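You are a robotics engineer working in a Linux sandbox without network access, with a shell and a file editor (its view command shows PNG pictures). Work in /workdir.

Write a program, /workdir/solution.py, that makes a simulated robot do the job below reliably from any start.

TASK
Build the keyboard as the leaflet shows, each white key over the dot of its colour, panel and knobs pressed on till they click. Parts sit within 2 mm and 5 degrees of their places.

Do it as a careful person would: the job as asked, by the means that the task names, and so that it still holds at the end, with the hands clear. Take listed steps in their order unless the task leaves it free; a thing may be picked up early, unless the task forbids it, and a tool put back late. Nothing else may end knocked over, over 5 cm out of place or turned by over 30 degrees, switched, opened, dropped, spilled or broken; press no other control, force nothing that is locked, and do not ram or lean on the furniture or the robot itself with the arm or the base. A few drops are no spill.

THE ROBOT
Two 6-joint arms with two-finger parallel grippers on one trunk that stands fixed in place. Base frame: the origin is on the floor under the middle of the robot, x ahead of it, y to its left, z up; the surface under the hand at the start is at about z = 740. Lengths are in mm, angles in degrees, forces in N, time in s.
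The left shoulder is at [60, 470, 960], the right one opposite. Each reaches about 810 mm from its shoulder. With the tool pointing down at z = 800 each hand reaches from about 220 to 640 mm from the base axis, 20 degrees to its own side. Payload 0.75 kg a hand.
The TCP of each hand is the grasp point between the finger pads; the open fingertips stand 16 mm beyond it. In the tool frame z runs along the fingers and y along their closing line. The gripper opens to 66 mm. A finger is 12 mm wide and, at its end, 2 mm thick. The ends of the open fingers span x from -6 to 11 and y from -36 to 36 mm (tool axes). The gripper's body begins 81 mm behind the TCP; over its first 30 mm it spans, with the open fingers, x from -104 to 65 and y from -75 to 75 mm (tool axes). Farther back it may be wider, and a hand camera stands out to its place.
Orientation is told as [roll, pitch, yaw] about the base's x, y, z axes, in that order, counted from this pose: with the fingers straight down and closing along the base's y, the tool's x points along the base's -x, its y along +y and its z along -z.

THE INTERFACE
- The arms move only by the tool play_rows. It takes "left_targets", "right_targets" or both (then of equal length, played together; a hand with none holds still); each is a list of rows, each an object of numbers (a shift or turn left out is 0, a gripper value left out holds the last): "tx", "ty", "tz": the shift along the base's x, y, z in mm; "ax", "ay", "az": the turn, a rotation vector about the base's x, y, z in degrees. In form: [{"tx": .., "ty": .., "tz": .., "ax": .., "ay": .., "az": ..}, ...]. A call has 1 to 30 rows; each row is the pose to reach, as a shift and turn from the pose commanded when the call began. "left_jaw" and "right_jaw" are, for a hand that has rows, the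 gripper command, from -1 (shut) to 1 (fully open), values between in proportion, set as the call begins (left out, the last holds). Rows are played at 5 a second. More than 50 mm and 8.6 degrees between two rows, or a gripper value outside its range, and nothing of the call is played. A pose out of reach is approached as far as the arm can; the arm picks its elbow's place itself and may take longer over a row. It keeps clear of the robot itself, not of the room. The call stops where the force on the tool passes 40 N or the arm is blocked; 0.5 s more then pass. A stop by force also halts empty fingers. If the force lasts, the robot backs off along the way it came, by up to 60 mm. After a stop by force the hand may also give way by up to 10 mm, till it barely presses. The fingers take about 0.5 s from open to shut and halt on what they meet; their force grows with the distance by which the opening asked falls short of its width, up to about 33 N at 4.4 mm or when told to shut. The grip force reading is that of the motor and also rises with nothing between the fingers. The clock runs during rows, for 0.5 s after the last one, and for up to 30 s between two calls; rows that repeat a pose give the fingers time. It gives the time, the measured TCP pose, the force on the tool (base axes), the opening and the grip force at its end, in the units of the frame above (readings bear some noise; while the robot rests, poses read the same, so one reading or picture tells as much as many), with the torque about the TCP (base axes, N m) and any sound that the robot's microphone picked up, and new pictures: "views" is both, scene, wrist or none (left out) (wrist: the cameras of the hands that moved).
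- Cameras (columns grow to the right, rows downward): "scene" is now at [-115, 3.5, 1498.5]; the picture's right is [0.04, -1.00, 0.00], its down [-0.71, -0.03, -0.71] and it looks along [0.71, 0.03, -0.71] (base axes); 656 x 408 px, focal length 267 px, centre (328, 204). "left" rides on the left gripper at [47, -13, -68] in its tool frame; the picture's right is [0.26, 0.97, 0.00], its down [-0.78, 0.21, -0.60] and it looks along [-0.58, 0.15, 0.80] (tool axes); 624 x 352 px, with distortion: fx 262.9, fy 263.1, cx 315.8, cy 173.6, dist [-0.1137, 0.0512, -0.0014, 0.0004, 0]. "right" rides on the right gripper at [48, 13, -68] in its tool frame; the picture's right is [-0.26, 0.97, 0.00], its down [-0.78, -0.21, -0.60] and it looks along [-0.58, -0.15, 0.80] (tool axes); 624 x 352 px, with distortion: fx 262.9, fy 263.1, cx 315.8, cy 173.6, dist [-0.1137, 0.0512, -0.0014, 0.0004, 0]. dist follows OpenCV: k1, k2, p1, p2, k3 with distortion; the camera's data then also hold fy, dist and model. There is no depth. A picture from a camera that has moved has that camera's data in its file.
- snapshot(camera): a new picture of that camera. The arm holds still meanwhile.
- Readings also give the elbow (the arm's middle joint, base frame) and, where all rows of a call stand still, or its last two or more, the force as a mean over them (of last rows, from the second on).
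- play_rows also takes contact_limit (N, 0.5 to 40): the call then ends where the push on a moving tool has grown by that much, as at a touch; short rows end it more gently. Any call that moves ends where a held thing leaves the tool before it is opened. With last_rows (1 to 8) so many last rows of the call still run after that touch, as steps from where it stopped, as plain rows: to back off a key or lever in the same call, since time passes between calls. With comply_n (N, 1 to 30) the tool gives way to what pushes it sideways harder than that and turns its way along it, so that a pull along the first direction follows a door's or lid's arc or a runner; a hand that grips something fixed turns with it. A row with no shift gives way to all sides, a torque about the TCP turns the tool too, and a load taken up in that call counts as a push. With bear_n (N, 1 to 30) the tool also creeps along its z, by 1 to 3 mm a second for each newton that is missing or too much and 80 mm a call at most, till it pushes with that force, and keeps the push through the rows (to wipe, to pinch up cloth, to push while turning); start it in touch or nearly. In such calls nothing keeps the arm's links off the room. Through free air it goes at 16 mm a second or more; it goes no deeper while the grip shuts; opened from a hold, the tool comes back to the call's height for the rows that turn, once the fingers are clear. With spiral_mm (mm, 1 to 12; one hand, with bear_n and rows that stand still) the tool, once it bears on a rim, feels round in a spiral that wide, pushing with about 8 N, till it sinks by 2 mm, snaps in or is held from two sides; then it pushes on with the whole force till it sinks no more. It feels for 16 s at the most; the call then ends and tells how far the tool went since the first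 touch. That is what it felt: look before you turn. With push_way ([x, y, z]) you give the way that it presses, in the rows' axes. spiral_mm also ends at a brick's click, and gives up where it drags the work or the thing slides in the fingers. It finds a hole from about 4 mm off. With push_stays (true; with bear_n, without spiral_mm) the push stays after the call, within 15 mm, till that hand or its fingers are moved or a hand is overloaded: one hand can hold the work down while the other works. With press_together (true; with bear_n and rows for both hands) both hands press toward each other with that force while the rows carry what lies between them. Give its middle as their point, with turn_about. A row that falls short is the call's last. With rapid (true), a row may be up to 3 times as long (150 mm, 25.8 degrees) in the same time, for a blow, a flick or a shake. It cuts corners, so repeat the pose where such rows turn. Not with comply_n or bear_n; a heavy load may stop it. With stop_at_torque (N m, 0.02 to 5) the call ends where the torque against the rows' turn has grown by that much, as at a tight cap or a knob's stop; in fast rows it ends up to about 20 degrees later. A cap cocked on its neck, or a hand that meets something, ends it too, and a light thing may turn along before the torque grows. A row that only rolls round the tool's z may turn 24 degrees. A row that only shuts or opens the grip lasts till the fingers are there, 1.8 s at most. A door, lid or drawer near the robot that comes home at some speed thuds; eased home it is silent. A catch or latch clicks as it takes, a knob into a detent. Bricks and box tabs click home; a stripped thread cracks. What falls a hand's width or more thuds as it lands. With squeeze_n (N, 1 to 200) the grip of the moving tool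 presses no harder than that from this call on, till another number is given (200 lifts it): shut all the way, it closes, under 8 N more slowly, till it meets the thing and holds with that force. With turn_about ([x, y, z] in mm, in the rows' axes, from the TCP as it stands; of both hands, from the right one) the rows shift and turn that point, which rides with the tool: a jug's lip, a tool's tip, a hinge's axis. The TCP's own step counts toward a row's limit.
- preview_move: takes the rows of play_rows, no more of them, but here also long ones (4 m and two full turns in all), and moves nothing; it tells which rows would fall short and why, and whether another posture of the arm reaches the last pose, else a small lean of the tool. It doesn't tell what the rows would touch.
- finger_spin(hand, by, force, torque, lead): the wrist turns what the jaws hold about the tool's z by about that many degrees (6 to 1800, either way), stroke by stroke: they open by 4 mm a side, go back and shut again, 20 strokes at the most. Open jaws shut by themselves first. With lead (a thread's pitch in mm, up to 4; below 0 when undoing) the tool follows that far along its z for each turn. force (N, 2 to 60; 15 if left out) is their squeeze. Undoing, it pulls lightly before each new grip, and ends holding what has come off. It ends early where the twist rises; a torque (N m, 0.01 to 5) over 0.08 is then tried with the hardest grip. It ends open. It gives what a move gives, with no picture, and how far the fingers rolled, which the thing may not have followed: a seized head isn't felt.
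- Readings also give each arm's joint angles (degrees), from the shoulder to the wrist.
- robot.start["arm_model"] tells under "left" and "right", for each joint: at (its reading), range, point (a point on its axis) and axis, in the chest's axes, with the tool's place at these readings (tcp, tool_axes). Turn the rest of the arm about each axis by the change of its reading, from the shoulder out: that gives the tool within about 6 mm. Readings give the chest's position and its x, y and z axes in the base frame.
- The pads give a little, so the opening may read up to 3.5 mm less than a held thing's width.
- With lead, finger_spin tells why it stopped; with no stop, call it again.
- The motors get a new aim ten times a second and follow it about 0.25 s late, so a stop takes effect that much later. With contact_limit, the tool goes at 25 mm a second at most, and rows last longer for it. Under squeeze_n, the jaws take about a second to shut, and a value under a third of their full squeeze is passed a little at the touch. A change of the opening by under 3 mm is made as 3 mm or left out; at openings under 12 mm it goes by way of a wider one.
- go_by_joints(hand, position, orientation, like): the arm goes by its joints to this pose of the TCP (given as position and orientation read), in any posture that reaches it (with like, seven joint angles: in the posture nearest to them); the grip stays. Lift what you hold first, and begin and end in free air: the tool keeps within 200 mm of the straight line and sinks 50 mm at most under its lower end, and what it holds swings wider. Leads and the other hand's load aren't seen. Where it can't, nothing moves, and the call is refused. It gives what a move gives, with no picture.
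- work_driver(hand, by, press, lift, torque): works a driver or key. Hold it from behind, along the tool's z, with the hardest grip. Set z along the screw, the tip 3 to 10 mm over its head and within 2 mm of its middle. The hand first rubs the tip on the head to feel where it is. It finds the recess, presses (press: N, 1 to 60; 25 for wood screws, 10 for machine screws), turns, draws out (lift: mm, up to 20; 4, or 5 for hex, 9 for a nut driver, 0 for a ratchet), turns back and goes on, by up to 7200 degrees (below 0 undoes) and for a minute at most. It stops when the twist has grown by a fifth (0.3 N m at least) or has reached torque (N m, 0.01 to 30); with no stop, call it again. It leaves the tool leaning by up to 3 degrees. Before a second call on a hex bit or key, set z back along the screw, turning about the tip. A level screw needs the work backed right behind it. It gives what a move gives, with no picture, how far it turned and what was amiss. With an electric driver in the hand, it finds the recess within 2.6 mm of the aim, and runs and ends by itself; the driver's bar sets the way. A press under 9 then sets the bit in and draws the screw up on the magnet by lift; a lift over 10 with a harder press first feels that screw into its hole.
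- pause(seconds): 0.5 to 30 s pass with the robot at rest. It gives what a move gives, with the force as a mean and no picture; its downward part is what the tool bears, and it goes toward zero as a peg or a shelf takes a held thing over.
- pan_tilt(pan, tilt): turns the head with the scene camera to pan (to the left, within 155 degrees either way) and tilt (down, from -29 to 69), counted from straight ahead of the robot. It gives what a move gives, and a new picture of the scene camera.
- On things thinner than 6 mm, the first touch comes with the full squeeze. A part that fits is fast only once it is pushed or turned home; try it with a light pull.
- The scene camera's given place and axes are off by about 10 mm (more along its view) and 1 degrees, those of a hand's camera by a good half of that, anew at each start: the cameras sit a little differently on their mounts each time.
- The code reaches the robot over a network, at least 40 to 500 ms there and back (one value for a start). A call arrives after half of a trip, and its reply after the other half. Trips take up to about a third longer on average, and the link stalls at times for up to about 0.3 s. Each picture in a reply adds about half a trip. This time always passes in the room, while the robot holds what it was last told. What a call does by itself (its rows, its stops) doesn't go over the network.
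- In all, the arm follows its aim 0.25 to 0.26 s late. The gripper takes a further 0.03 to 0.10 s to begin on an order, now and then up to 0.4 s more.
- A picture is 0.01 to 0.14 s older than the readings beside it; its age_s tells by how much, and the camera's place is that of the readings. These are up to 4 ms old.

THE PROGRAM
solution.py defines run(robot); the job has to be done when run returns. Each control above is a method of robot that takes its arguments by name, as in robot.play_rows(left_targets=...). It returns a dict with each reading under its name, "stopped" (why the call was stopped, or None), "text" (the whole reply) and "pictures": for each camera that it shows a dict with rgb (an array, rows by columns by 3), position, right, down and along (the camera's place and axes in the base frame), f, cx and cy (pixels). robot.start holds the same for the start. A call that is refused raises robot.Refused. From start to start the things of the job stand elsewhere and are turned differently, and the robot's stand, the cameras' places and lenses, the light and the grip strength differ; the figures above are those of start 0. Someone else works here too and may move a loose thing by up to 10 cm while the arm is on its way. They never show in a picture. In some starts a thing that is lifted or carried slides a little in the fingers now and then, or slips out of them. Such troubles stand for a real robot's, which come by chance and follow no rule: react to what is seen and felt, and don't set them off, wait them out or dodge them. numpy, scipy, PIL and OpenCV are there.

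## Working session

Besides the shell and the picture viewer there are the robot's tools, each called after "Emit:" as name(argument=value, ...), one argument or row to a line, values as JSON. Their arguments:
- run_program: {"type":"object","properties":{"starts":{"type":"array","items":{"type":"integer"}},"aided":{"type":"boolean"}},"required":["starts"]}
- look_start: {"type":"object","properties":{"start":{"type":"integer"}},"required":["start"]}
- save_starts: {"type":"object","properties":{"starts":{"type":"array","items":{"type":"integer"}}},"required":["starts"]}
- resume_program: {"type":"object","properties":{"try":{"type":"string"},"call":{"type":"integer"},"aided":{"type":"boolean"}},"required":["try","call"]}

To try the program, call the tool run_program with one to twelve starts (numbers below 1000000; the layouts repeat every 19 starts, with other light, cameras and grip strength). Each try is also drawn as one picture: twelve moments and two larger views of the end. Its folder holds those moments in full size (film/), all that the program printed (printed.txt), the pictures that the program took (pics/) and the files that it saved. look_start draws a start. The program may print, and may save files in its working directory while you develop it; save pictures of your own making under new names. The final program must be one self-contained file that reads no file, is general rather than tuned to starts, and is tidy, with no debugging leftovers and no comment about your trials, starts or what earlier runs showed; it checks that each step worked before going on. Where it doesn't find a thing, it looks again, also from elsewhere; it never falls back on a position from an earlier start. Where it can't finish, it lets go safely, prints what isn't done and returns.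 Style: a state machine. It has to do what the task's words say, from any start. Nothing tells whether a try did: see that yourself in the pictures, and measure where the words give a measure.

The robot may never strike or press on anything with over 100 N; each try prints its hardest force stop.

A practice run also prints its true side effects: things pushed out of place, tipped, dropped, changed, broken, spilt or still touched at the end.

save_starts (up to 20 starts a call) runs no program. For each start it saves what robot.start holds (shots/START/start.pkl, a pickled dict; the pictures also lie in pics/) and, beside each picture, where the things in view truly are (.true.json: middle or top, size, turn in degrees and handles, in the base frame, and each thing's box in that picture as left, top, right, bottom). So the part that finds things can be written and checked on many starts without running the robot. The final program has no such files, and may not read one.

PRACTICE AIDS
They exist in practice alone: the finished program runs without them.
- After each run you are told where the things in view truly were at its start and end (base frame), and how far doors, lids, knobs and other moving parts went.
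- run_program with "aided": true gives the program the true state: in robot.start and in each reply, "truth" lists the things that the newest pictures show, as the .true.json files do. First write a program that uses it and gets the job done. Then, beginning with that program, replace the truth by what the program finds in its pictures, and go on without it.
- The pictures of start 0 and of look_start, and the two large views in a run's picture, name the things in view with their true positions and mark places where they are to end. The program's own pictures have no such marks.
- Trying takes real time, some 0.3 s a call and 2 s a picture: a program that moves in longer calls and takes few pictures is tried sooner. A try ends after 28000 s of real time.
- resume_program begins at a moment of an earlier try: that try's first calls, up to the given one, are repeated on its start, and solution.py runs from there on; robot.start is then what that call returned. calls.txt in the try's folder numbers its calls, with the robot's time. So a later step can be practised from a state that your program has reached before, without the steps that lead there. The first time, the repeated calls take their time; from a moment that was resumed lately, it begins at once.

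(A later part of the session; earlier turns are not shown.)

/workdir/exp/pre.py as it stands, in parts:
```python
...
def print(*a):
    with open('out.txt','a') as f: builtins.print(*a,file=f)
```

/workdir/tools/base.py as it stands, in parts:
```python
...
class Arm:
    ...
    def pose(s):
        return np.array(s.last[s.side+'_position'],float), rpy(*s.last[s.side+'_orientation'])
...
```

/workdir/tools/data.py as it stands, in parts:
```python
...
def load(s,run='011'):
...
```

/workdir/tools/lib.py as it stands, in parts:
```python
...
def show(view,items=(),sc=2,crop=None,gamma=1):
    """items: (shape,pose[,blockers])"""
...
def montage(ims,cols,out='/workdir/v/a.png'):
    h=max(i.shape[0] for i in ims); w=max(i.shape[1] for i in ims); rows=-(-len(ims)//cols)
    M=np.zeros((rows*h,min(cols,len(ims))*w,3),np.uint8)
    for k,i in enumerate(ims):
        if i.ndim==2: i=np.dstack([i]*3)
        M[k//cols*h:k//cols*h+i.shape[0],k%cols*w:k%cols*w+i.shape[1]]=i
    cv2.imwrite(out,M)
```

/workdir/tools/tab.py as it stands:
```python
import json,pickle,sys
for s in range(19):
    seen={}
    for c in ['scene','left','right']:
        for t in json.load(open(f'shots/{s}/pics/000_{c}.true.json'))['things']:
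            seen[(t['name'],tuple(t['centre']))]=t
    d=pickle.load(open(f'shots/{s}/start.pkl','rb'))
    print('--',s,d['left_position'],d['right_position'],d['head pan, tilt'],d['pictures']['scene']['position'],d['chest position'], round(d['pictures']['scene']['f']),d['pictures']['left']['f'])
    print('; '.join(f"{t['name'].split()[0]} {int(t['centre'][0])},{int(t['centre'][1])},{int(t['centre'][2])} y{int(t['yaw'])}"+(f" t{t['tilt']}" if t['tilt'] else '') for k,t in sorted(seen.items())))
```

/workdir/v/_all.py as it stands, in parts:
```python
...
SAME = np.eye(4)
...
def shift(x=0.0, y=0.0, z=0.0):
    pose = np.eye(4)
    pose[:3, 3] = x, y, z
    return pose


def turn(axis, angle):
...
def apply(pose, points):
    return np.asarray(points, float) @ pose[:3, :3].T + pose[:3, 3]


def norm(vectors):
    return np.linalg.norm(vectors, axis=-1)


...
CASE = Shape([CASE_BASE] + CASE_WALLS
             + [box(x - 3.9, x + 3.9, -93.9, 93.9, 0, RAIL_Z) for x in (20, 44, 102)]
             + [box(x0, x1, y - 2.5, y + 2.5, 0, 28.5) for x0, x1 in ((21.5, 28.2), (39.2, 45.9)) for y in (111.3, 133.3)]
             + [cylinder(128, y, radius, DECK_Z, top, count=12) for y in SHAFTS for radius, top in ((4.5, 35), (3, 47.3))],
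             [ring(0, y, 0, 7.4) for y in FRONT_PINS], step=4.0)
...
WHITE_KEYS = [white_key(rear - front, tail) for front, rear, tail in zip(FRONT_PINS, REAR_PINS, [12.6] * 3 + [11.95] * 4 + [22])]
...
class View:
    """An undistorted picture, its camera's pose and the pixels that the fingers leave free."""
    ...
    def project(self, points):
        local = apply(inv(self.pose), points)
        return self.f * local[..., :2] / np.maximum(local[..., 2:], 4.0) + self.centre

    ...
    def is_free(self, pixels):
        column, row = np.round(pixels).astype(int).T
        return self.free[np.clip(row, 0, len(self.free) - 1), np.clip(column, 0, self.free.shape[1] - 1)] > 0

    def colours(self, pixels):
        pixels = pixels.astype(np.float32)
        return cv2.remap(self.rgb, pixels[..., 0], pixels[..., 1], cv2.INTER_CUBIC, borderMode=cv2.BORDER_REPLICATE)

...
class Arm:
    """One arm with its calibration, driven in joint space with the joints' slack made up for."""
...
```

```bash
cd /workdir && head -90 runs/013_start18/out.txt | cut -c1-170; head -45 runs/013_start0/out.txt | cut -c1-170
```

```text
green seen 0.52 [ 6.92  0.07  1.13  0.19 -0.96  0.23]
seen 0.53 [-0.69  0.07 -1.14 -0.11  0.33  0.13]
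at grasp [ 3.43 -1.77 -1.68  0.03  0.36 -0.45]
width 11.5 27.4 [ 3.71 -2.17 -1.08  0.15  0.46 -0.21]
hover key 0.81 [ 2.36  0.18  1.19  0.49 -3.83 -1.37] case 0.76 234 [ 0.06 -0.06  0.25  0.04  0.02 -0.01]
hover key 0.77 [-0.01 -0.88 -0.58  1.91 -3.69  1.33] case 0.76 218 [-0.07 -0.16 -0.04  0.02  0.01  0.02]
0 off [-0. -0.] pins [1.55 3.56 8.58 1.49 4.28 9.79] F [-5.2, -6.5, 13.3] t 48.2
peck key 0.76 [-0.13 -0.33 -0.57  0.48 -1.93  0.37] case 0.74 208 [-0.13  0.16 -0.13 -0.06  0.01 -0.1 ]
   seen [ 1.53  3.07  8.16  1.33  4.43 12.2 ]
1 off [ 0.27 -0.44] pins [ 3.29  3.17  9.8   3.22  4.12 10.69] F [-7.2, -8.0, 15.9] t 52.6
peck key 0.75 [ 0.61 -0.18 -0.64  0.22 -2.06  0.14] case 0.73 204 [0.39 0.06 0.13 0.03 0.01 0.08]
   seen [ 3.53  2.93  9.03  3.37  3.93 12.9 ]
2 off [0. 0.] pins [ 3.22  5.22  9.68  3.14  6.22 11.18] F [-1.0, 0.0, 14.9] t 57.2
peck key 0.71 [-1.1  -0.13 -0.49 -0.06 -1.57  0.06] case 0.72 198 [-0.22  0.32 -0.42 -0.06 -0.03  0.01]
   seen [ 2.38  4.73  9.59  2.23  5.76 13.29]
3 off [-0.14  0.23] pins [ 2.71  5.09 10.95  2.62  6.23 12.23] F [0.4, 1.3, 15.0] t 61.9
peck key 0.73 [ 0.68 -0.05 -0.75 -0.23 -1.37 -0.04] case 0.71 191 [ 0.09 -0.27  0.26  0.01  0.05 -0.01]
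   seen [ 3.28  5.34  9.96  3.14  6.41 13.26]
4 off [0. 0.] pins [ 4.19  5.49 10.71  4.1   6.55 12.21] F [-0.3, 0.6, 14.5] t 66.5
peck key 0.72 [ 0.54 -0.03 -0.65 -0.26 -1.2  -0.07] case 0.71 191 [ 0.11  0.01 -0.27 -0.03 -0.18 -0.  ]
   seen [ 4.73  5.45 10.27  4.61  6.38 13.2 ]
5 off [-0.37  0.43] pins [ 3.72  5.01 10.95  3.65  5.76 12.5 ] F [1.8, 2.4, 15.9] t 71.1
peck key 0.67 [ 0.97 -0.07 -0.75 -0.14 -1.3  -0.01] case 0.72 190 [-0.04 -0.38  0.2  -0.02 -0.02  0.07]
   seen [ 4.78  5.3  10.01  4.67  5.9  13.39]
6 off [ 0. -0.] pins [ 2.27  5.   10.84  2.18  6.1  12.11] F [-2.6, -0.8, 15.0] t 75.8
peck key 0.64 [-0.   -0.12 -0.55  0.03 -1.08  0.16] case 0.71 192 [ 0.14  0.32  0.01 -0.01 -0.04 -0.  ]
   seen [ 2.15  4.57 10.26  2.02  5.86 13.04]
7 off [0.44 0.2 ] pins [ 2.83  4.61 11.1   2.75  5.69 12.28] F [-3.4, -3.0, 15.4] t 80.4
peck key 0.64 [-0.05 -0.19 -0.72  0.13 -1.1   0.28] case 0.7 189 [ 0.09  0.24  0.06  0.05  0.06 -0.05]
   seen [ 2.66  4.24 10.33  2.5   5.76 13.2 ]
8 off [ 0. -0.] pins [ 2.64  4.29 11.05  2.57  5.25 12.06] F [-3.6, -3.3, 14.3] t 85.0
peck key 0.63 [ 0.02 -0.16 -0.66  0.08 -1.09  0.21] case 0.73 201 [-0.04 -0.25 -0.01 -0.03  0.06  0.05]
   seen [ 2.69  4.36 10.43  2.57  5.51 13.11]
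9 off [-0.    0.16] pins [ 3.1   5.51 11.03  3.03  6.4  12.43] F [-1.7, 0.4, 14.8] t 89.6
peck key 0.64 [-0.   -0.1  -0.58 -0.02 -1.02  0.09] case 0.73 197 [-0.03 -0.06  0.08 -0.06 -0.11 -0.  ]
   seen [ 3.2   5.45 10.35  3.09  6.44 13.06]
END 0.12 [ 1.75 -0.3  10.54  0.98 -1.42 -1.55]
blue seen 0.85 [ 0.23  0.04 -0.3   0.44 -0.   -0.08]
seen 0.8 [-0.03  0.11  0.22  0.42  0.71  0.23]
at grasp [ 2.69 -0.96  0.45 -0.25  0.05 -0.11]
width 11.5 28.0 [ 4.35 -2.22  0.58  0.1   0.57  0.03]
hover key 0.74 [-1.14  0.13 -1.23  1.09 -2.06  0.25] case 0.62 223 [ 0.41 -0.17  0.17  0.24  0.15 -0.07]
hover key 0.87 [-0.    0.18 -0.05  0.01  0.08 -0.18] case 0.61 199 [-0.17  0.17 -0.08 -0.05 -0.07  0.08]
0 off [0. 0.] pins [-0.96  0.1  -4.69 -0.96  0.24 -4.88] F [-0.2, -1.0, 1.6] t 133.4
peck key 0.9 [ 0.03  0.04  0.01  0.06  0.12 -0.02] case 0.59 134 [-0.05  0.27  0.24 -0.3   0.13 -0.11]
   seen [-0.85 -0.18 -5.06 -0.85  0.09 -5.23]
1 off [-0.31  0.05] pins [-0.86  0.26 -5.3  -0.86  0.46 -5.33] F [1.5, 1.9, 1.2] t 138.1
peck key 0.85 [-0.01  0.08  0.03  0.13  0.02 -0.05] case 0.58 132 [-0.02  0.23 -0.06 -0.05 -0.   -0.02]
   seen [-0.83  0.1  -5.23 -0.83  0.25 -5.31]
2 off [ 0. -0.] pins [-1.24 -0.63 -5.34 -1.23 -0.27 -5.42] F [0.5, 1.2, 2.4] t 142.7
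peck key 0.87 [ 0.06  0.08 -0.01  0.01 -0.11 -0.14] case 0.59 130 [-0.38 -0.26  0.11  0.01 -0.01 -0.  ]
   seen [-0.79 -0.28 -5.45 -0.79 -0.12 -5.39]
3 off [-0.01  0.28] pins [-0.75 -0.06 -5.36 -0.75  0.05 -5.72] F [-0.6, -1.6, 2.4] t 147.3
peck key 0.87 [ 0.01  0.06  0.02  0.09  0.06 -0.03] case 0.59 128 [ 0.15  0.22 -0.05 -0.02 -0.09 -0.07]
   seen [-0.82 -0.2  -5.33 -0.82 -0.02 -5.9 ]
4 off [-0.  0.] pins [-0.31 -0.36 -6.01 -0.32 -0.52 -6.16] F [1.4, 1.1, 2.7] t 151.9
peck key 0.83 [ 0.17 -0.05  0.25 -0.19  0.47  0.  ] case 0.58 123 [ 0.05 -0.37  0.15  0.09  0.11  0.04]
   seen [-0.24 -0.03 -5.82 -0.25 -0.24 -6.48]
5 off [-0.06  0.02] pins [-0.81 -0.44 -5.59 -0.8  -0.3  -5.41] F [0.3, 1.1, 1.8] t 156.8
peck key 0.81 [-0.34  0.24 -0.64  0.17 -1.22 -0.27] case 0.59 129 [-0.25 -0.29 -0.29  0.07 -0.11 -0.03]
   seen [-0.84  0.11 -5.93 -0.87 -0.09 -4.17]
6 off [-0.  0.] pins [-0.43  0.91 -5.31 -0.44  0.59 -5.23] F [0.6, 0.6, 2.2] t 161.4
peck key 0.86 [ 0.33 -0.12  0.5  -0.15  1.    0.13] case 0.58 126 [-0.18  0.07 -0.31  0.05 -0.07  0.05]
   seen [ 0.07  0.72 -4.5   0.05  0.51 -5.94]
7 off [0.3 0. ] pins [-0.59 -0.15 -4.82 -0.59  0.07 -4.59] F [1.3, 1.4, 2.8] t 166.0
peck key 0.85 [-0.16  0.07 -0.27 -0.09 -0.51 -0.12] case 0.59 130 [-0.24 -0.11  0.17 -0.02  0.01 -0.04]
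   seen [-0.49  0.04 -5.26 -0.49  0.14 -4.28]
END 0.85 [ 0.99  0.02 11.29  0.01 -2.06 -0.23]
pink seen 0.03 [-7.99 -0.    0.07 -0.    0.   -0.31]
seen 0.03 [ 0.76 -0.   -0.06 -0.04 -0.   -0.85]
at grasp [ 1.29 -0.1  -0.2  -0.37  0.07  0.08]
width 0.0 25.5 [ 1.93 -0.7   0.13 -0.26  0.06  0.08]
hover key 0.03 [ 0.   -0.05  0.02  0.14 -0.17 -0.26] case 0.77 202 [ 0.16 -0.35 -1.35  0.44 -0.47  0.14]
hover key 0.19 [-0.    0.1   0.21 -0.15 -2.1  -0.39] case 0.77 183 [ 0.16  0.04 -0.48 -0.07 -0.34  0.01]
0 off [ 0. -0.] pins [-0.4  -0.11 -4.03 -0.4   0.27 -4.53] F [0.0, 0.8, 3.2] t 55.6
peck key 0.17 [ 0.22 -0.23  0.03  0.18 -0.32 -0.77] case 0.74 139 [-0.11  0.12  0.    0.08  0.18  0.11]
   seen [-0.29 -0.47 -3.83 -0.3  -1.36 -3.62]
1 off [0.26 0.04] pins [-2.76 -0.7  -6.18 -2.77 -0.75 -6.92] F [-0.9, -0.5, 1.8] t 61.0
peck key 0.09 [ 0.   -0.12 -0.1   0.27  1.08 -0.19] case 0.71 126 [ 0.07 -0.16  0.04 -0.23  0.   -0.08]
   seen [-2.71 -0.7  -6.65 -2.75 -0.91 -8.93]
2 off [-0.  0.] pins [-1.88 -0.68 -5.06 -1.88 -0.54 -5.26] F [-0.8, 0.7, 2.0] t 66.6
peck key 0.1 [ 0.    0.14 -0.03 -0.39  0.78 -0.54] case 0.74 140 [-0.16  0.11 -0.28  0.13 -0.1   0.04]
   seen [-1.74 -0.62 -4.66 -1.76 -1.33 -6.11]
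3 off [0.52 0.38] pins [-0.22  0.64 -5.48 -0.22  0.75 -5.42] F [-0.8, 0.0, 2.0] t 72.0
peck key 0.1 [-0.05  0.1   0.12  0.11 -1.31  0.3 ] case 0.73 142 [ 0.04  0.04  0.22 -0.02  0.06 -0.03]
   seen [-0.28  0.71 -5.59 -0.31  1.29 -3.57]
4 off [-0. -0.] pins [-0.82 -0.36 -4.88 -0.82 -0.16 -5.03] F [0.7, 1.0, 1.8] t 77.3
peck key 0.16 [ 0.66  0.05  0.11 -0.16 -0.77 -1.09] case 0.73 136 [-0.08 -0.56  0.03  0.04 -0.09  0.08]
   seen [-0.18  0.24 -4.76 -0.19 -1.24 -3.91]
5 off [-0.25  0.02] pins [-2.37 -0.39 -4.78 -2.38 -0.05 -5.38] F [-0.8, -0.6, 2.9] t 82.6
peck key 0.13 [ 0.   -0.13 -0.09  0.3   0.98 -0.55] case 0.75 141 [-0.01  0.58  0.16  0.08  0.05 -0.07]
   seen [-2.28 -1.06 -4.89 -2.3  -1.4  -6.83]
6 off [-0. -0.] pins [-1.48 -0.11 -4.62 -1.48 -0.22 -4.63] F [0.2, 0.3, 3.3] t 88.0
peck key 0.1 [ 0.   -0.06 -0.    0.14  0.07 -0.83] case 0.75 148 [ 0.23 -0.43 -0.7   0.03 -0.57 -0.06]
   seen [-1.44  0.29 -4.07 -1.45 -0.93 -4.99]
7 off [-0.5  -0.29] pins [-1.44  0.26 -5.48 -1.44  0.37 -5.79] F [0.5, 1.5, 2.6] t 93.5
peck key 0.12 [ 0.   -0.4   0.03  0.98 -0.01 -0.24] case 0.81 156 [-0.22  0.2   0.36  0.08  0.31  0.07]
   seen [-1.4  -0.35 -5.6  -1.4  -0.67 -5.46]
END 0.16 [ 0.92  1.11 15.47 -1.7  -0.76 -1.54]
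green seen 0.97 [-0.57 -0.46  0.73  0.16 -0.01 -0.37]
seen 0.94 [-0.17 -0.12  0.21  0.18  0.1   0.06]
at grasp [-0.11 -0.6   0.12  0.14 -0.03 -0.01]
width 11.6 33.1 [-0.38 -0.97 -0.07  0.18 -0.04  0.07]
hover key 0.96 [-1.03  0.18 -0.22  0.14 -1.87 -0.25] case 0.78 221 [ 0.19  0.53  1.92 -0.4   1.02 -0.13]
hover key 0.83 [-4.44 -0.05  1.06  0.7  -5.48 -1.44] case 0.77 199 [-0.19 -0.16  0.01 -0.11 -0.01 -0.09]
0 off [-0. -0.] pins [3.69 3.94 7.91 3.62 4.63 9.68] F [-1.8, -0.7, 16.2] t 145.2
peck key 0.9 [-0.   -1.11 -0.36  2.64 -4.    1.32] case 0.72 175 [ 0.1   0.22 -0.03 -0.    0.04  0.04]
   seen [ 3.59  2.6   7.59  3.04  4.89 15.43]
1 off [0.16 0.42] pins [ 3.73  5.14 10.92  3.65  6.08 12.86] F [-1.5, -1.3, 18.4] t 150.6
peck key 0.89 [-0.   -0.57 -0.75  1.07 -1.5   0.87] case 0.68 152 [ 0.1  -0.15 -0.27  0.05 -0.04 -0.03]
   seen [ 3.67  4.77 10.4   3.4   6.94 14.54]
2 off [-0.  0.] pins [ 1.93  4.42 11.73  1.85  5.34 13.41] F [-3.6, -3.3, 18.1] t 155.9
peck key 0.84 [ 0.   -0.23 -0.55  0.3  -1.09  0.3 ] case 0.67 147 [-0.2  -0.04  0.27 -0.04 -0.01  0.  ]
```

```bash
cd /workdir/tools && cat > t.py <<'E'
from lib import *
ims=[]
for s,ks in ((18,(0,1,2,3,12,16,17)),(0,(16,17,18,19,28))):
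    L=pickle.load(open(f'/workdir/runs/013_start{s}/log.pkl','rb'))
    for k in ks:
        e=L[k]; r=e[1]; print(s,k,e[0])
        if len(e)>2:
            v=View(r['pictures']['right'],e[2]); ims.append(show(v,[(WHITE_KEYS[e[5]],e[3]),(CASE,e[4],[(WHITE_KEYS[e[5]],e[3])])],sc=.95,gamma=.8))
        else: ims.append(show(View(r['pictures']['right'],SAME),sc=.95,gamma=.8))
montage(ims,3)
E
python3 t.py; grep -n -i "stop\|touch\|sound" ../runs/013_start18/calls.txt | head; sed -n 12,20p ../runs/013_start18/calls.txt | cut -c1-300
```

```text
18 0 grip
18 1 hover
18 2 hover
18 3 peck
18 12 peck
18 16 hover
18 17 hover
0 16 peck
0 17 peck
0 18 peck
0 19 peck
12 24.2 s play_rows
13 25.0 s play_rows
14 26.3 s play_rows
15 27.3 s play_rows
16 29.8 s play_rows
17 31.6 s play_rows
18 36.7 s play_rows
19 37.8 s play_rows
20 39.2 s play_rowsTraceback (most recent call last):
  File "/workdir/tools/t.py", line 6, in <module>
    e=L[k]; r=e[1]; print(s,k,e[0])
      ~^^^
IndexError: list index out of range
```

View /workdir/v/a.png

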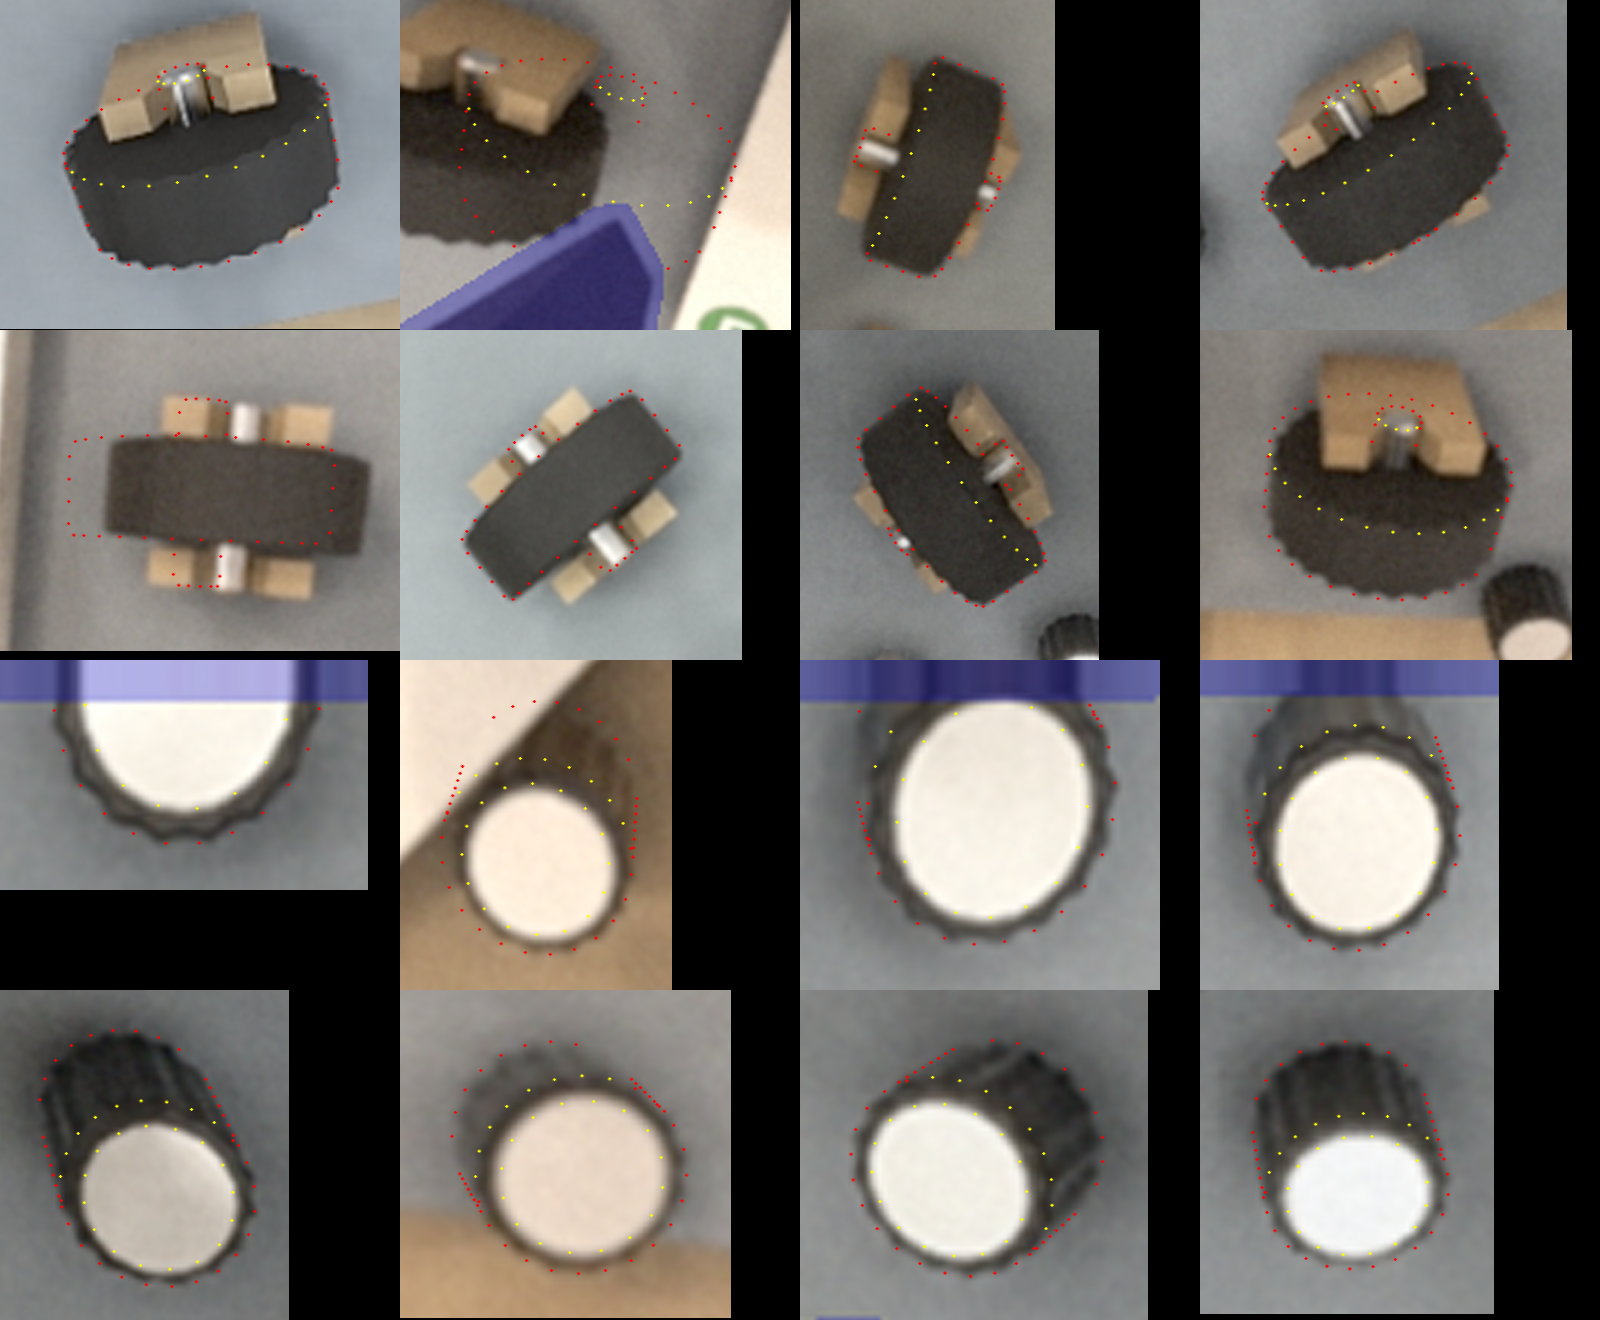

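```bash
cd /workdir/tools && sed -i 's/(0,(16,17,18,19,28))/(0,(14,15,16,17,25))/' t.py && python3 t.py
```

```text
18 0 grip
18 1 hover
18 2 hover
18 3 peck
18 12 peck
18 16 hover
18 17 hover
0 14 hover
0 15 hover
0 16 peck
0 17 peck
0 25 peck
```

View /workdir/v/a.png

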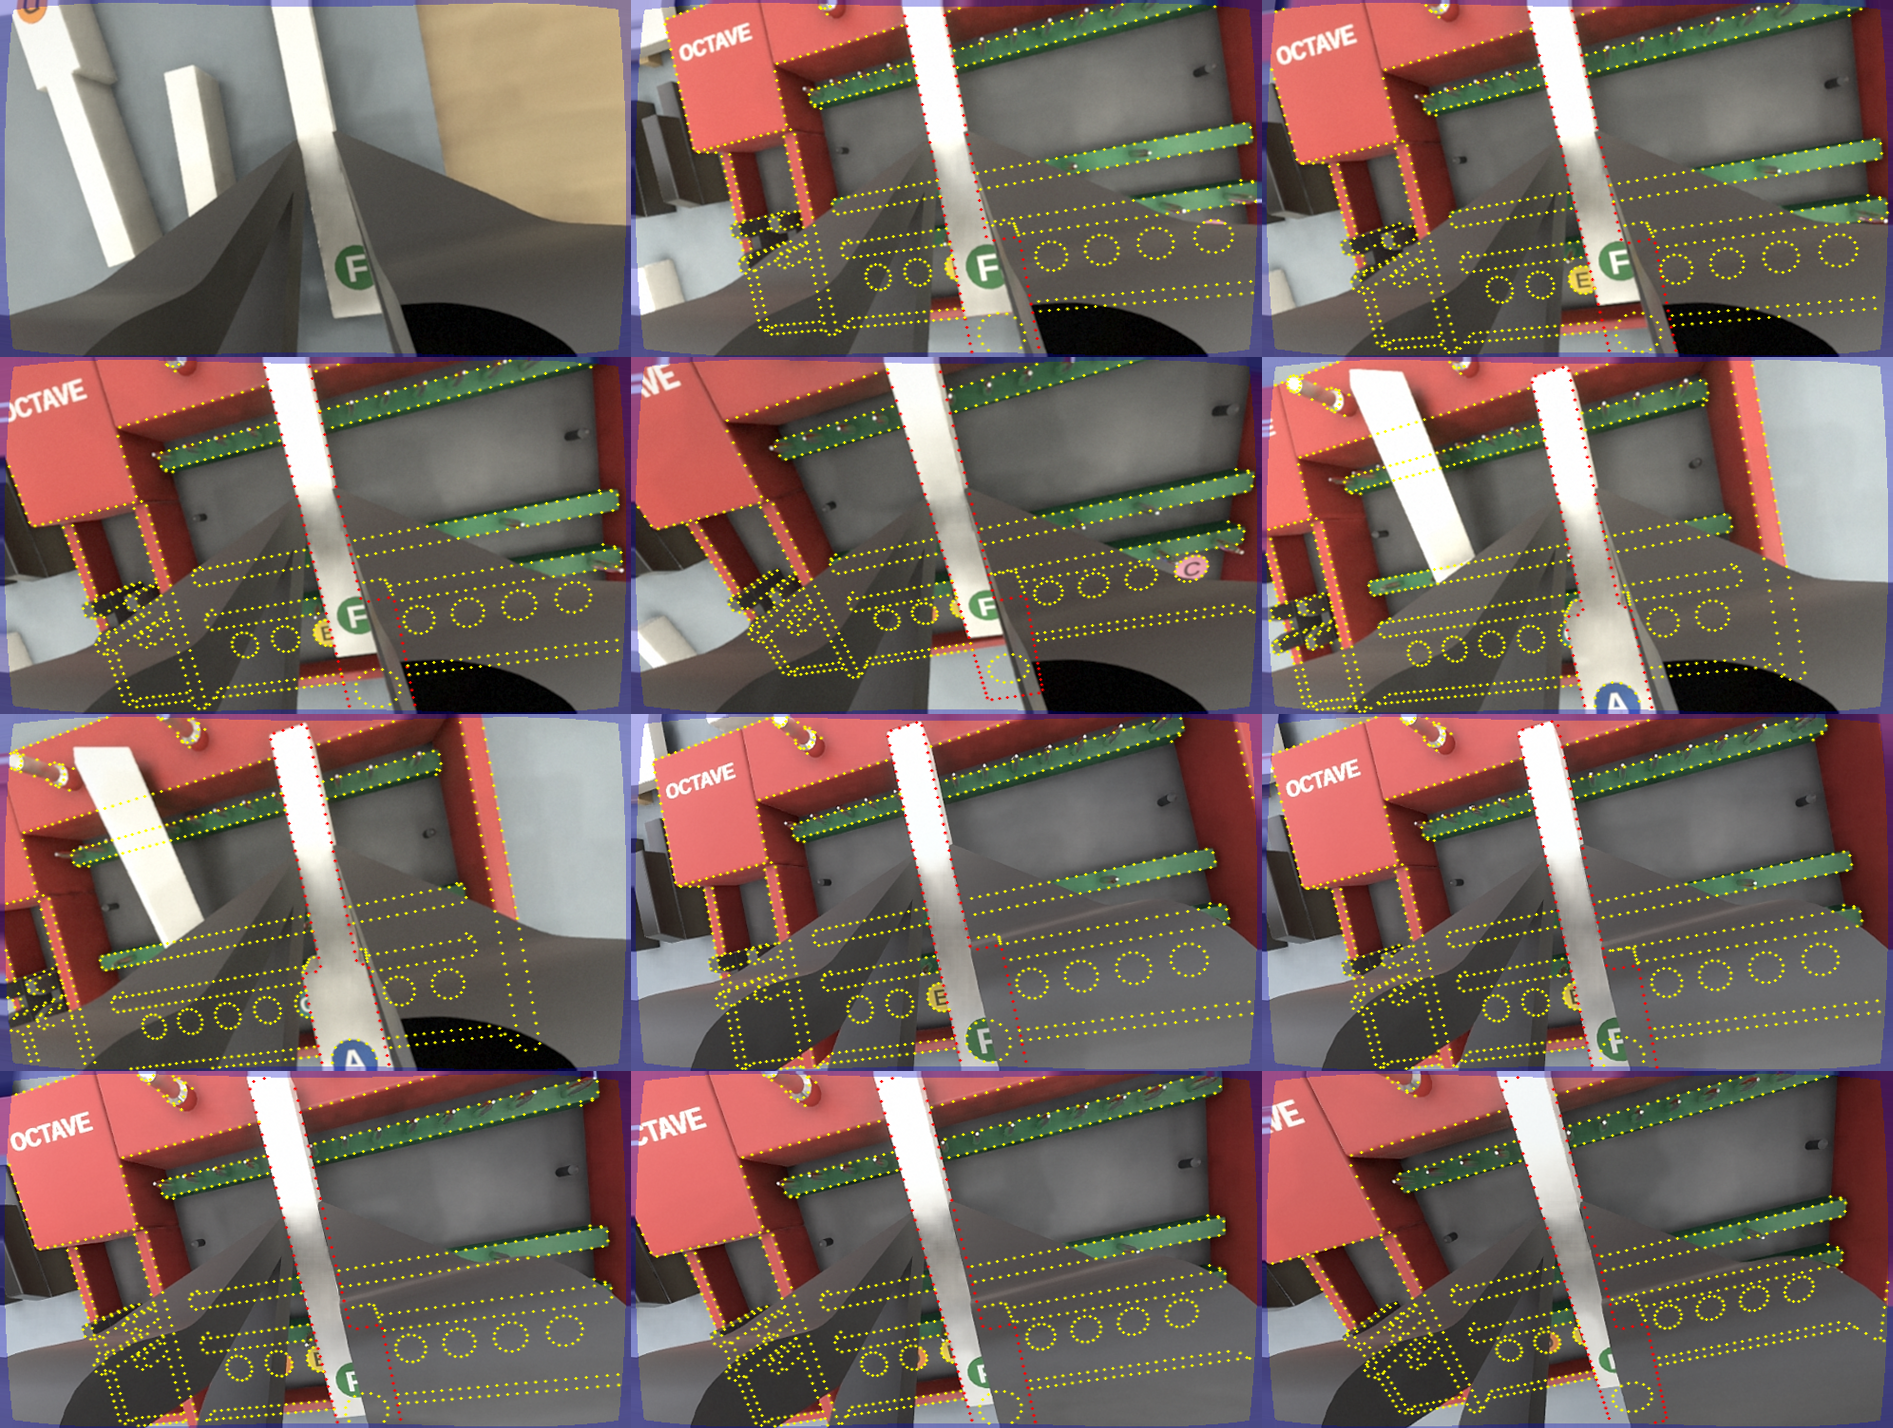

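```bash
cd /workdir/tools
python3 tab.py | cut -c1-330; cat > t.py <<'E'
from data import *
ims=[]
for s in (0,13,14,17):
    L,arms,views,things=load(s); case=L['cal']['case']
    xs=np.arange(330,-170,-1.5); ys=np.arange(680,-600,-1.5); Y,X=np.meshgrid(ys,xs); P=apply(case,np.stack([X,Y,X*0-10.5],-1))
    acc=0;W=0
    for v in views:
        if v.tag not in('survey','cal','finger'): continue
        px=v.project(P); ok=v.is_free(px.reshape(-1,2)).reshape(X.shape); d=norm(P-v.pose[:3,3]); w=(ok*((v.pose[2,3]-749)/d)**16)[...,None]
        acc=acc+v.colours(px)*w; W=W+w
    im=np.clip(acc/(W+1e-12),0,255).astype(np.uint8)[...,::-1].copy()
    for x in range(-100,301,100): cv2.putText(im,str(x),(0,int((330-x)/1.5)),0,.4,(0,255,255))
    for y in range(-500,601,100): cv2.putText(im,'|'+str(y),(int((680-y)/1.5)-2,330),0,.4,(0,255,255))
    ims.append(im)
montage(ims,2)
E
python3 t.py
```

```text
Traceback (most recent call last):
  File "/workdir/tools/tab.py", line 5, in <module>
    for t in json.load(open(f'shots/{s}/pics/000_{c}.true.json'))['things']:
                       ~~~~^^^^^^^^^^^^^^^^^^^^^^^^^^^^^^^^^^^^^
FileNotFoundError: [Errno 2] No such file or directory: 'shots/0/pics/000_scene.true.json'
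```

```bash
cd /workdir && cat > tools/tab2.py <<'E'
import json,numpy as np
for s in range(19):
    T=json.load(open(f'/workdir/shots/{s}/pics/000_scene.true.json'))['things']
    p=[t for t in T if 'panel' in t['name']][0]['centre']; o=np.array(p)-(184,273,0)
    print(s,o[:2].astype(int),' '.join(f"{t['name'][:3]}({t['centre'][0]-o[0]:.0f},{t['centre'][1]-o[1]:.0f},{(t['yaw']+90+180)%360-180:.0f}{',T%d'%t['tilt'] if t['tilt'] else ''})" for t in T if 'key' in t['name']))
E
python3 tools/tab2.py
```

```text
0 [ 393 -133] red(-38,303,-3) bla(94,188,2) ora(-81,-361,-105,T7) bla(94,231,-2) yel(190,75,-88) gre(57,-192,-96) bla(-37,394,35) tea(77,459,84) bla(105,358,-20) blu(45,-393,5) bla(-55,465,152) pur(-56,237,5) pin(-38,-147,1)
1 [443 -33] red(33,426,-97,T5) bla(192,11,-65) ora(-88,-157,24) bla(94,231,-2) yel(-108,89,-119) gre(-28,-276,142) bla(94,274,-1) tea(-41,442,93,T5) bla(38,327,-176) blu(83,-375,164) bla(151,392,10) pur(-38,248,3) pin(-60,-437,61)
2 [443 -33] red(-38,303,-3) bla(-91,101,-126) ora(-38,-202,0) bla(60,237,-89) yel(-38,193,3) gre(-8,-381,-36,T7) bla(100,467,164) tea(-38,358,-3) bla(127,328,101) blu(-89,-294,11) bla(-6,425,68,T8) pur(-38,248,3) pin(-38,-147,1)
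3 [443 -83] red(-34,326,170) bla(186,104,58) ora(-38,-202,0) bla(94,231,-2) yel(-113,142,126) gre(62,-374,168) bla(94,274,-1) tea(-19,419,-128,T6) bla(118,336,-86) blu(-95,-329,4) bla(132,441,-106) pur(-38,248,3) pin(-38,-147,1)
4 [ 443 -133] red(-38,303,-3) bla(189,-13,-48) ora(-38,-202,0) bla(94,231,-2) yel(-112,118,120) gre(-57,-389,-110,T5) bla(56,294,-76) tea(-12,431,-87,T5) bla(105,422,-7) blu(-38,-257,0) bla(94,360,-2) pur(-38,248,3) pin(-38,-147,1)
5 [ 443 -133] red(-38,303,-3) bla(-93,48,29) ora(-38,-202,0) bla(94,231,-2) yel(-91,201,-1) gre(-38,-312,1) bla(101,441,115) tea(-38,358,-3) bla(106,328,51) blu(-86,-264,-2) bla(-53,463,43) pur(-38,248,3) pin(-38,-147,1)
6 [ 393 -133] red(-38,303,-3) bla(-88,117,-94) ora(-38,-202,0) bla(94,231,-2) yel(-38,193,3) gre(-13,-332,-165) bla(94,274,-1) tea(-43,391,-53,T10) bla(65,376,-172) blu(-38,-257,0) bla(108,471,-28) pur(-38,248,3) pin(110,-193,-64)
7 [443 -33] red(-38,303,-3) bla(-91,-30,118) ora(-40,-241,-176) bla(94,231,-2) yel(40,188,3) gre(-38,-312,1) bla(-10,466,-90) tea(-38,358,-3) bla(94,317,2) blu(-71,-397,-55,T5) bla(78,445,169) pur(-38,248,3) pin(-38,-147,1)
8 [393 -33] red(-38,433,-169) bla(94,188,2) ora(-38,-202,0) bla(94,231,-2) yel(-38,193,3) gre(0,-301,165) bla(94,299,-144) tea(75,357,-7) bla(-53,343,8) blu(54,-403,-140) bla(81,476,-85) pur(-38,248,3) pin(-38,-147,1)
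9 [493 -83] red(-11,497,69) bla(102,186,178) ora(-76,-164,-98) bla(84,242,-169) yel(-38,193,3) gre(-38,-312,1) bla(94,274,-1) tea(-20,326,-43) bla(94,317,2) blu(-38,-257,0) bla(67,412,87,T9) pur(-38,248,3) pin(-11,-384,0)
10 [ 493 -133] red(-38,303,-3) bla(94,188,2) ora(-11,-202,-171) bla(94,231,-2) yel(-67,109,107) gre(-5,-306,174) bla(94,274,-1) tea(-38,358,-3) bla(-21,446,138) blu(48,-397,-140) bla(77,341,-154) pur(-38,248,3) pin(-38,-147,1)
11 [443 -83] red(85,433,-7) bla(177,73,91) ora(-94,-196,13) bla(94,231,-2) yel(-38,193,3) gre(-64,-372,25,T5) bla(73,280,-33) tea(-38,358,-3) bla(-65,318,1) blu(29,-250,-86) bla(77,338,-21) pur(-38,248,3) pin(-38,-147,1)
12 [443 -83] red(-38,303,-3) bla(-118,16,159) ora(-38,-202,0) bla(94,231,-2) yel(-113,161,56) gre(-16,-333,19) bla(95,274,-1) tea(-38,358,-3) bla(23,486,-72) blu(-38,-257,0) bla(78,379,-123) pur(-38,248,3) pin(-38,-147,1)
13 [ 443 -183] red(-38,303,-3) bla(-103,164,92) ora(-38,-202,0) bla(94,231,-2) yel(-80,19,68) gre(50,-315,-91) bla(94,274,-1) tea(-47,420,-174,T180) bla(-14,487,173) blu(-38,-257,0) bla(63,411,116,T10) pur(-38,248,3) pin(-49,-369,1,T90)
14 [443 -33] red(-20,388,42) bla(94,188,2) ora(-38,-202,0) bla(94,231,-2) yel(-107,149,137) gre(-38,-312,1) bla(94,274,-1) tea(155,405,177,T28) bla(94,317,2) blu(-57,-393,15) bla(94,360,-2) pur(-38,248,3) pin(-38,-147,1)
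15 [443 -33] red(-38,303,-3) bla(-55,124,-82) ora(-38,-202,0) bla(59,234,-105) yel(-100,-38,-112) gre(-81,-397,-90,T5) bla(38,445,-134) tea(-57,438,122,T5) bla(94,317,2) blu(-38,-257,0) bla(127,439,176) pur(-38,248,3) pin(-2,-152,-10)
16 [443 -33] red(-11,462,-22) bla(94,188,2) ora(-38,-202,0) bla(94,231,-2) yel(-71,-1,-100) gre(-38,-312,1) bla(94,274,-1) tea(-38,358,-3) bla(-22,303,7) blu(-38,-257,0) bla(90,406,91,T11) pur(-38,248,3) pin(-38,-147,1)
17 [443 -83] red(4,473,162) bla(-88,95,20) ora(-38,-202,0) bla(94,231,-2) yel(-38,193,3) gre(-71,-362,-149,T9) bla(94,274,-1) tea(-63,341,-175) bla(164,412,-171,T90) blu(60,-196,-78) bla(-29,292,-164) pur(-38,248,3) pin(235,-265,92,T27)
18 [393 -33] red(-52,308,-170) bla(94,188,2) ora(19,-209,-169) bla(94,231,-2) yel(-143,151,-94,T90) gre(-38,-312,1) bla(89,467,1) tea(-38,358,-3) bla(142,418,29) blu(-38,-257,0) bla(-68,420,138,T10) pur(-38,248,3) pin(-91,-139,-80)
```

View /workdir/v/a.png

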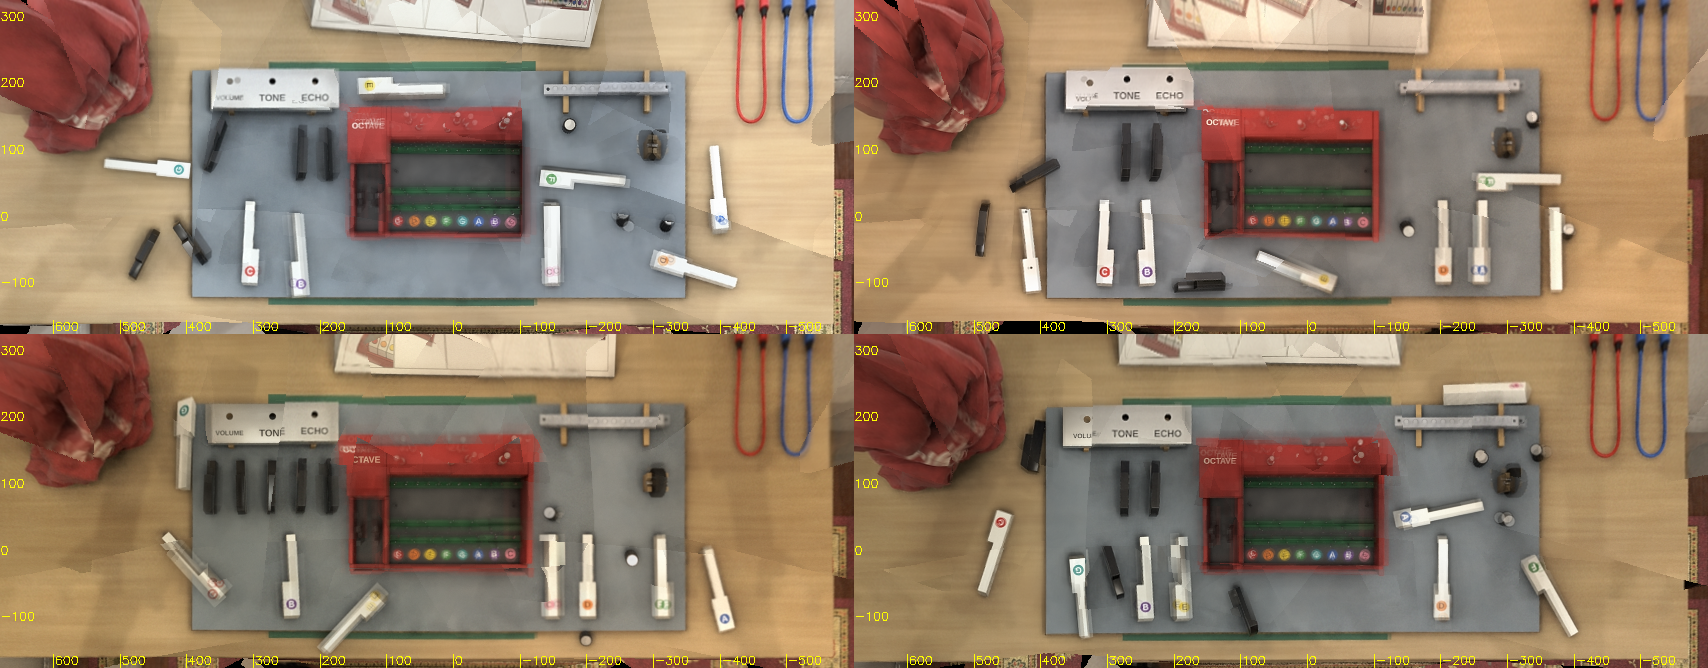

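```bash
cd /workdir/tools && cat > t.py <<'E'
from data import *
rows=[]
for s in (0,13,14,17,18):
    L,arms,views,things=load(s)
    for m in L['moves']:
        if np.abs(m['path'][-1]-m['before']).max()>3:
            P=np.r_[[m['before']],m['path']]
            # joints that kept their direction for the last 2 degrees
            ok=np.zeros(6,bool)
            for j in range(6):
                d=np.diff(P[:,j])[::-1]*m['way'][j]; n=np.argmax(np.r_[d,-1]<-0.01); ok[j]=d[:n].sum()>1.5
            rows.append((s,m['side'],m['after'],m['aim']-m['after'],m['way'],ok))
a=arms['right']
def grav(q,sg):
    T=SAME; out=[]; F=[]
    steps=[turn('z',sg*q[0]),turn('y',q[1]),shift(60,0,300)@turn('y',q[2]),shift(z=300)@turn('z',sg*q[3]),turn('y',q[4]),turn('z',sg*q[5])]
    for st in steps: T=T@st; F.append(T)
    ax=[F[0][:3,2]*sg,F[1][:3,1],F[2][:3,1],F[3][:3,2]*sg,F[4][:3,1],F[5][:3,2]*sg]
    vec=[F[1][:3,2],F[1][:3,0],F[2][:3,2],F[5][:3,2],F[5][:3,0]]
    return np.array([[np.cross(v,[0,0,-1])@x for v in vec] for x in ax])
use={0:[],1:[0,1,2,3,4],2:[2,3,4],3:[3,4],4:[3,4],5:[4]}
for j in range(6):
    R=[r for r in rows if r[5][j]]; keys=sorted({r[:2] for r in R})
    G=np.array([grav(r[2],-1 if r[1]=='left' else 1)[j,use[j]] for r in R]); w=np.array([r[4][j] for r in R]); y=np.array([r[3][j] for r in R])
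    A=np.c_[G,w,np.ones(len(R))]; x=np.linalg.lstsq(A,y,rcond=None)[0]; e=y-A@x
    I=np.array([[r[:2]==k for k in keys] for r in R],float)
    B=np.c_[G,I*w[:,None],I]; xb=np.linalg.lstsq(B,y,rcond=None)[0]; eb=y-B@xb
    print(j+1,len(R),(w>0).sum(),'coef',x,'sd',e.std().round(3),'| per arm sd',eb.std().round(3),'\n   half',xb[-20:-10],'\n   bias',xb[-10:])
    if j in(1,2):
        g=G@x[:-2]; C=np.c_[G,w,w*g,np.ones(len(R))]; xc=np.linalg.lstsq(C,y,rcond=None)[0]; print('   load-dependent',xc,(y-C@xc).std(), 'g range',g.min(),g.max())
E
python3 t.py
```

```text
1 194 93 coef [0.15 0.01] sd 0.11 | per arm sd 0.099 
   half [0.17 0.13 0.12 0.18 0.14 0.11 0.11 0.15 0.19 0.18] 
   bias [ 0.03  0.08 -0.    0.05 -0.05 -0.01 -0.04  0.02  0.    0.02]
2 169 114 coef [-1.51 -1.26  0.42 -0.3   0.13  1.05  0.12] sd 0.234 | per arm sd 0.224 
   half [0.97 1.17 1.08 0.98 1.11 0.95 1.09 1.01 1.08 1.08] 
   bias [0.26 0.23 0.2  0.27 0.15 0.31 0.22 0.22 0.23 0.22]
   load-dependent [-0.89 -0.21  0.38 -0.24  0.11  0.33 -0.52 -1.07] 0.20990414670993549 g range -1.737132458747381 -0.20408148520219727
3 169 105 coef [-0.51  0.01 -0.11  0.36 -0.06] sd 0.312 | per arm sd 0.275 
   half [0.4  0.5  0.05 0.47 0.35 0.33 0.3  0.28 0.37 0.51] 
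   bias [-0.25 -0.18  0.06 -0.23 -0.01 -0.11 -0.07  0.09 -0.18 -0.17]
   load-dependent [-0.38  0.01 -0.09  0.52  0.38 -0.18] 0.31169409818898236 g range -0.5878359327650812 -0.26631819786722355
4 134 78 coef [-0.09  0.12  0.09  0.06] sd 0.248 | per arm sd 0.236 
   half [ 0.13  0.04  0.15  0.1   0.11 -0.06  0.09  0.14  0.1   0.08] 
   bias [0.03 0.03 0.03 0.01 0.01 0.22 0.09 0.07 0.06 0.07]
5 175 65 coef [-0.16  0.06  0.16  0.1 ] sd 0.258 | per arm sd 0.239 
   half [0.13 0.2  0.05 0.17 0.2  0.24 0.02 0.07 0.22 0.23] 
   bias [ 0.17  0.11  0.02  0.16  0.14  0.01 -0.   -0.04  0.16  0.13]
6 172 87 coef [ 0.05  0.19 -0.01] sd 0.299 | per arm sd 0.284 
   half [0.13 0.17 0.18 0.3  0.16 0.07 0.25 0.24 0.19 0.26] 
   bias [ 0.06  0.04 -0.01  0.06  0.04 -0.15 -0.09 -0.04 -0.03  0.01]
```

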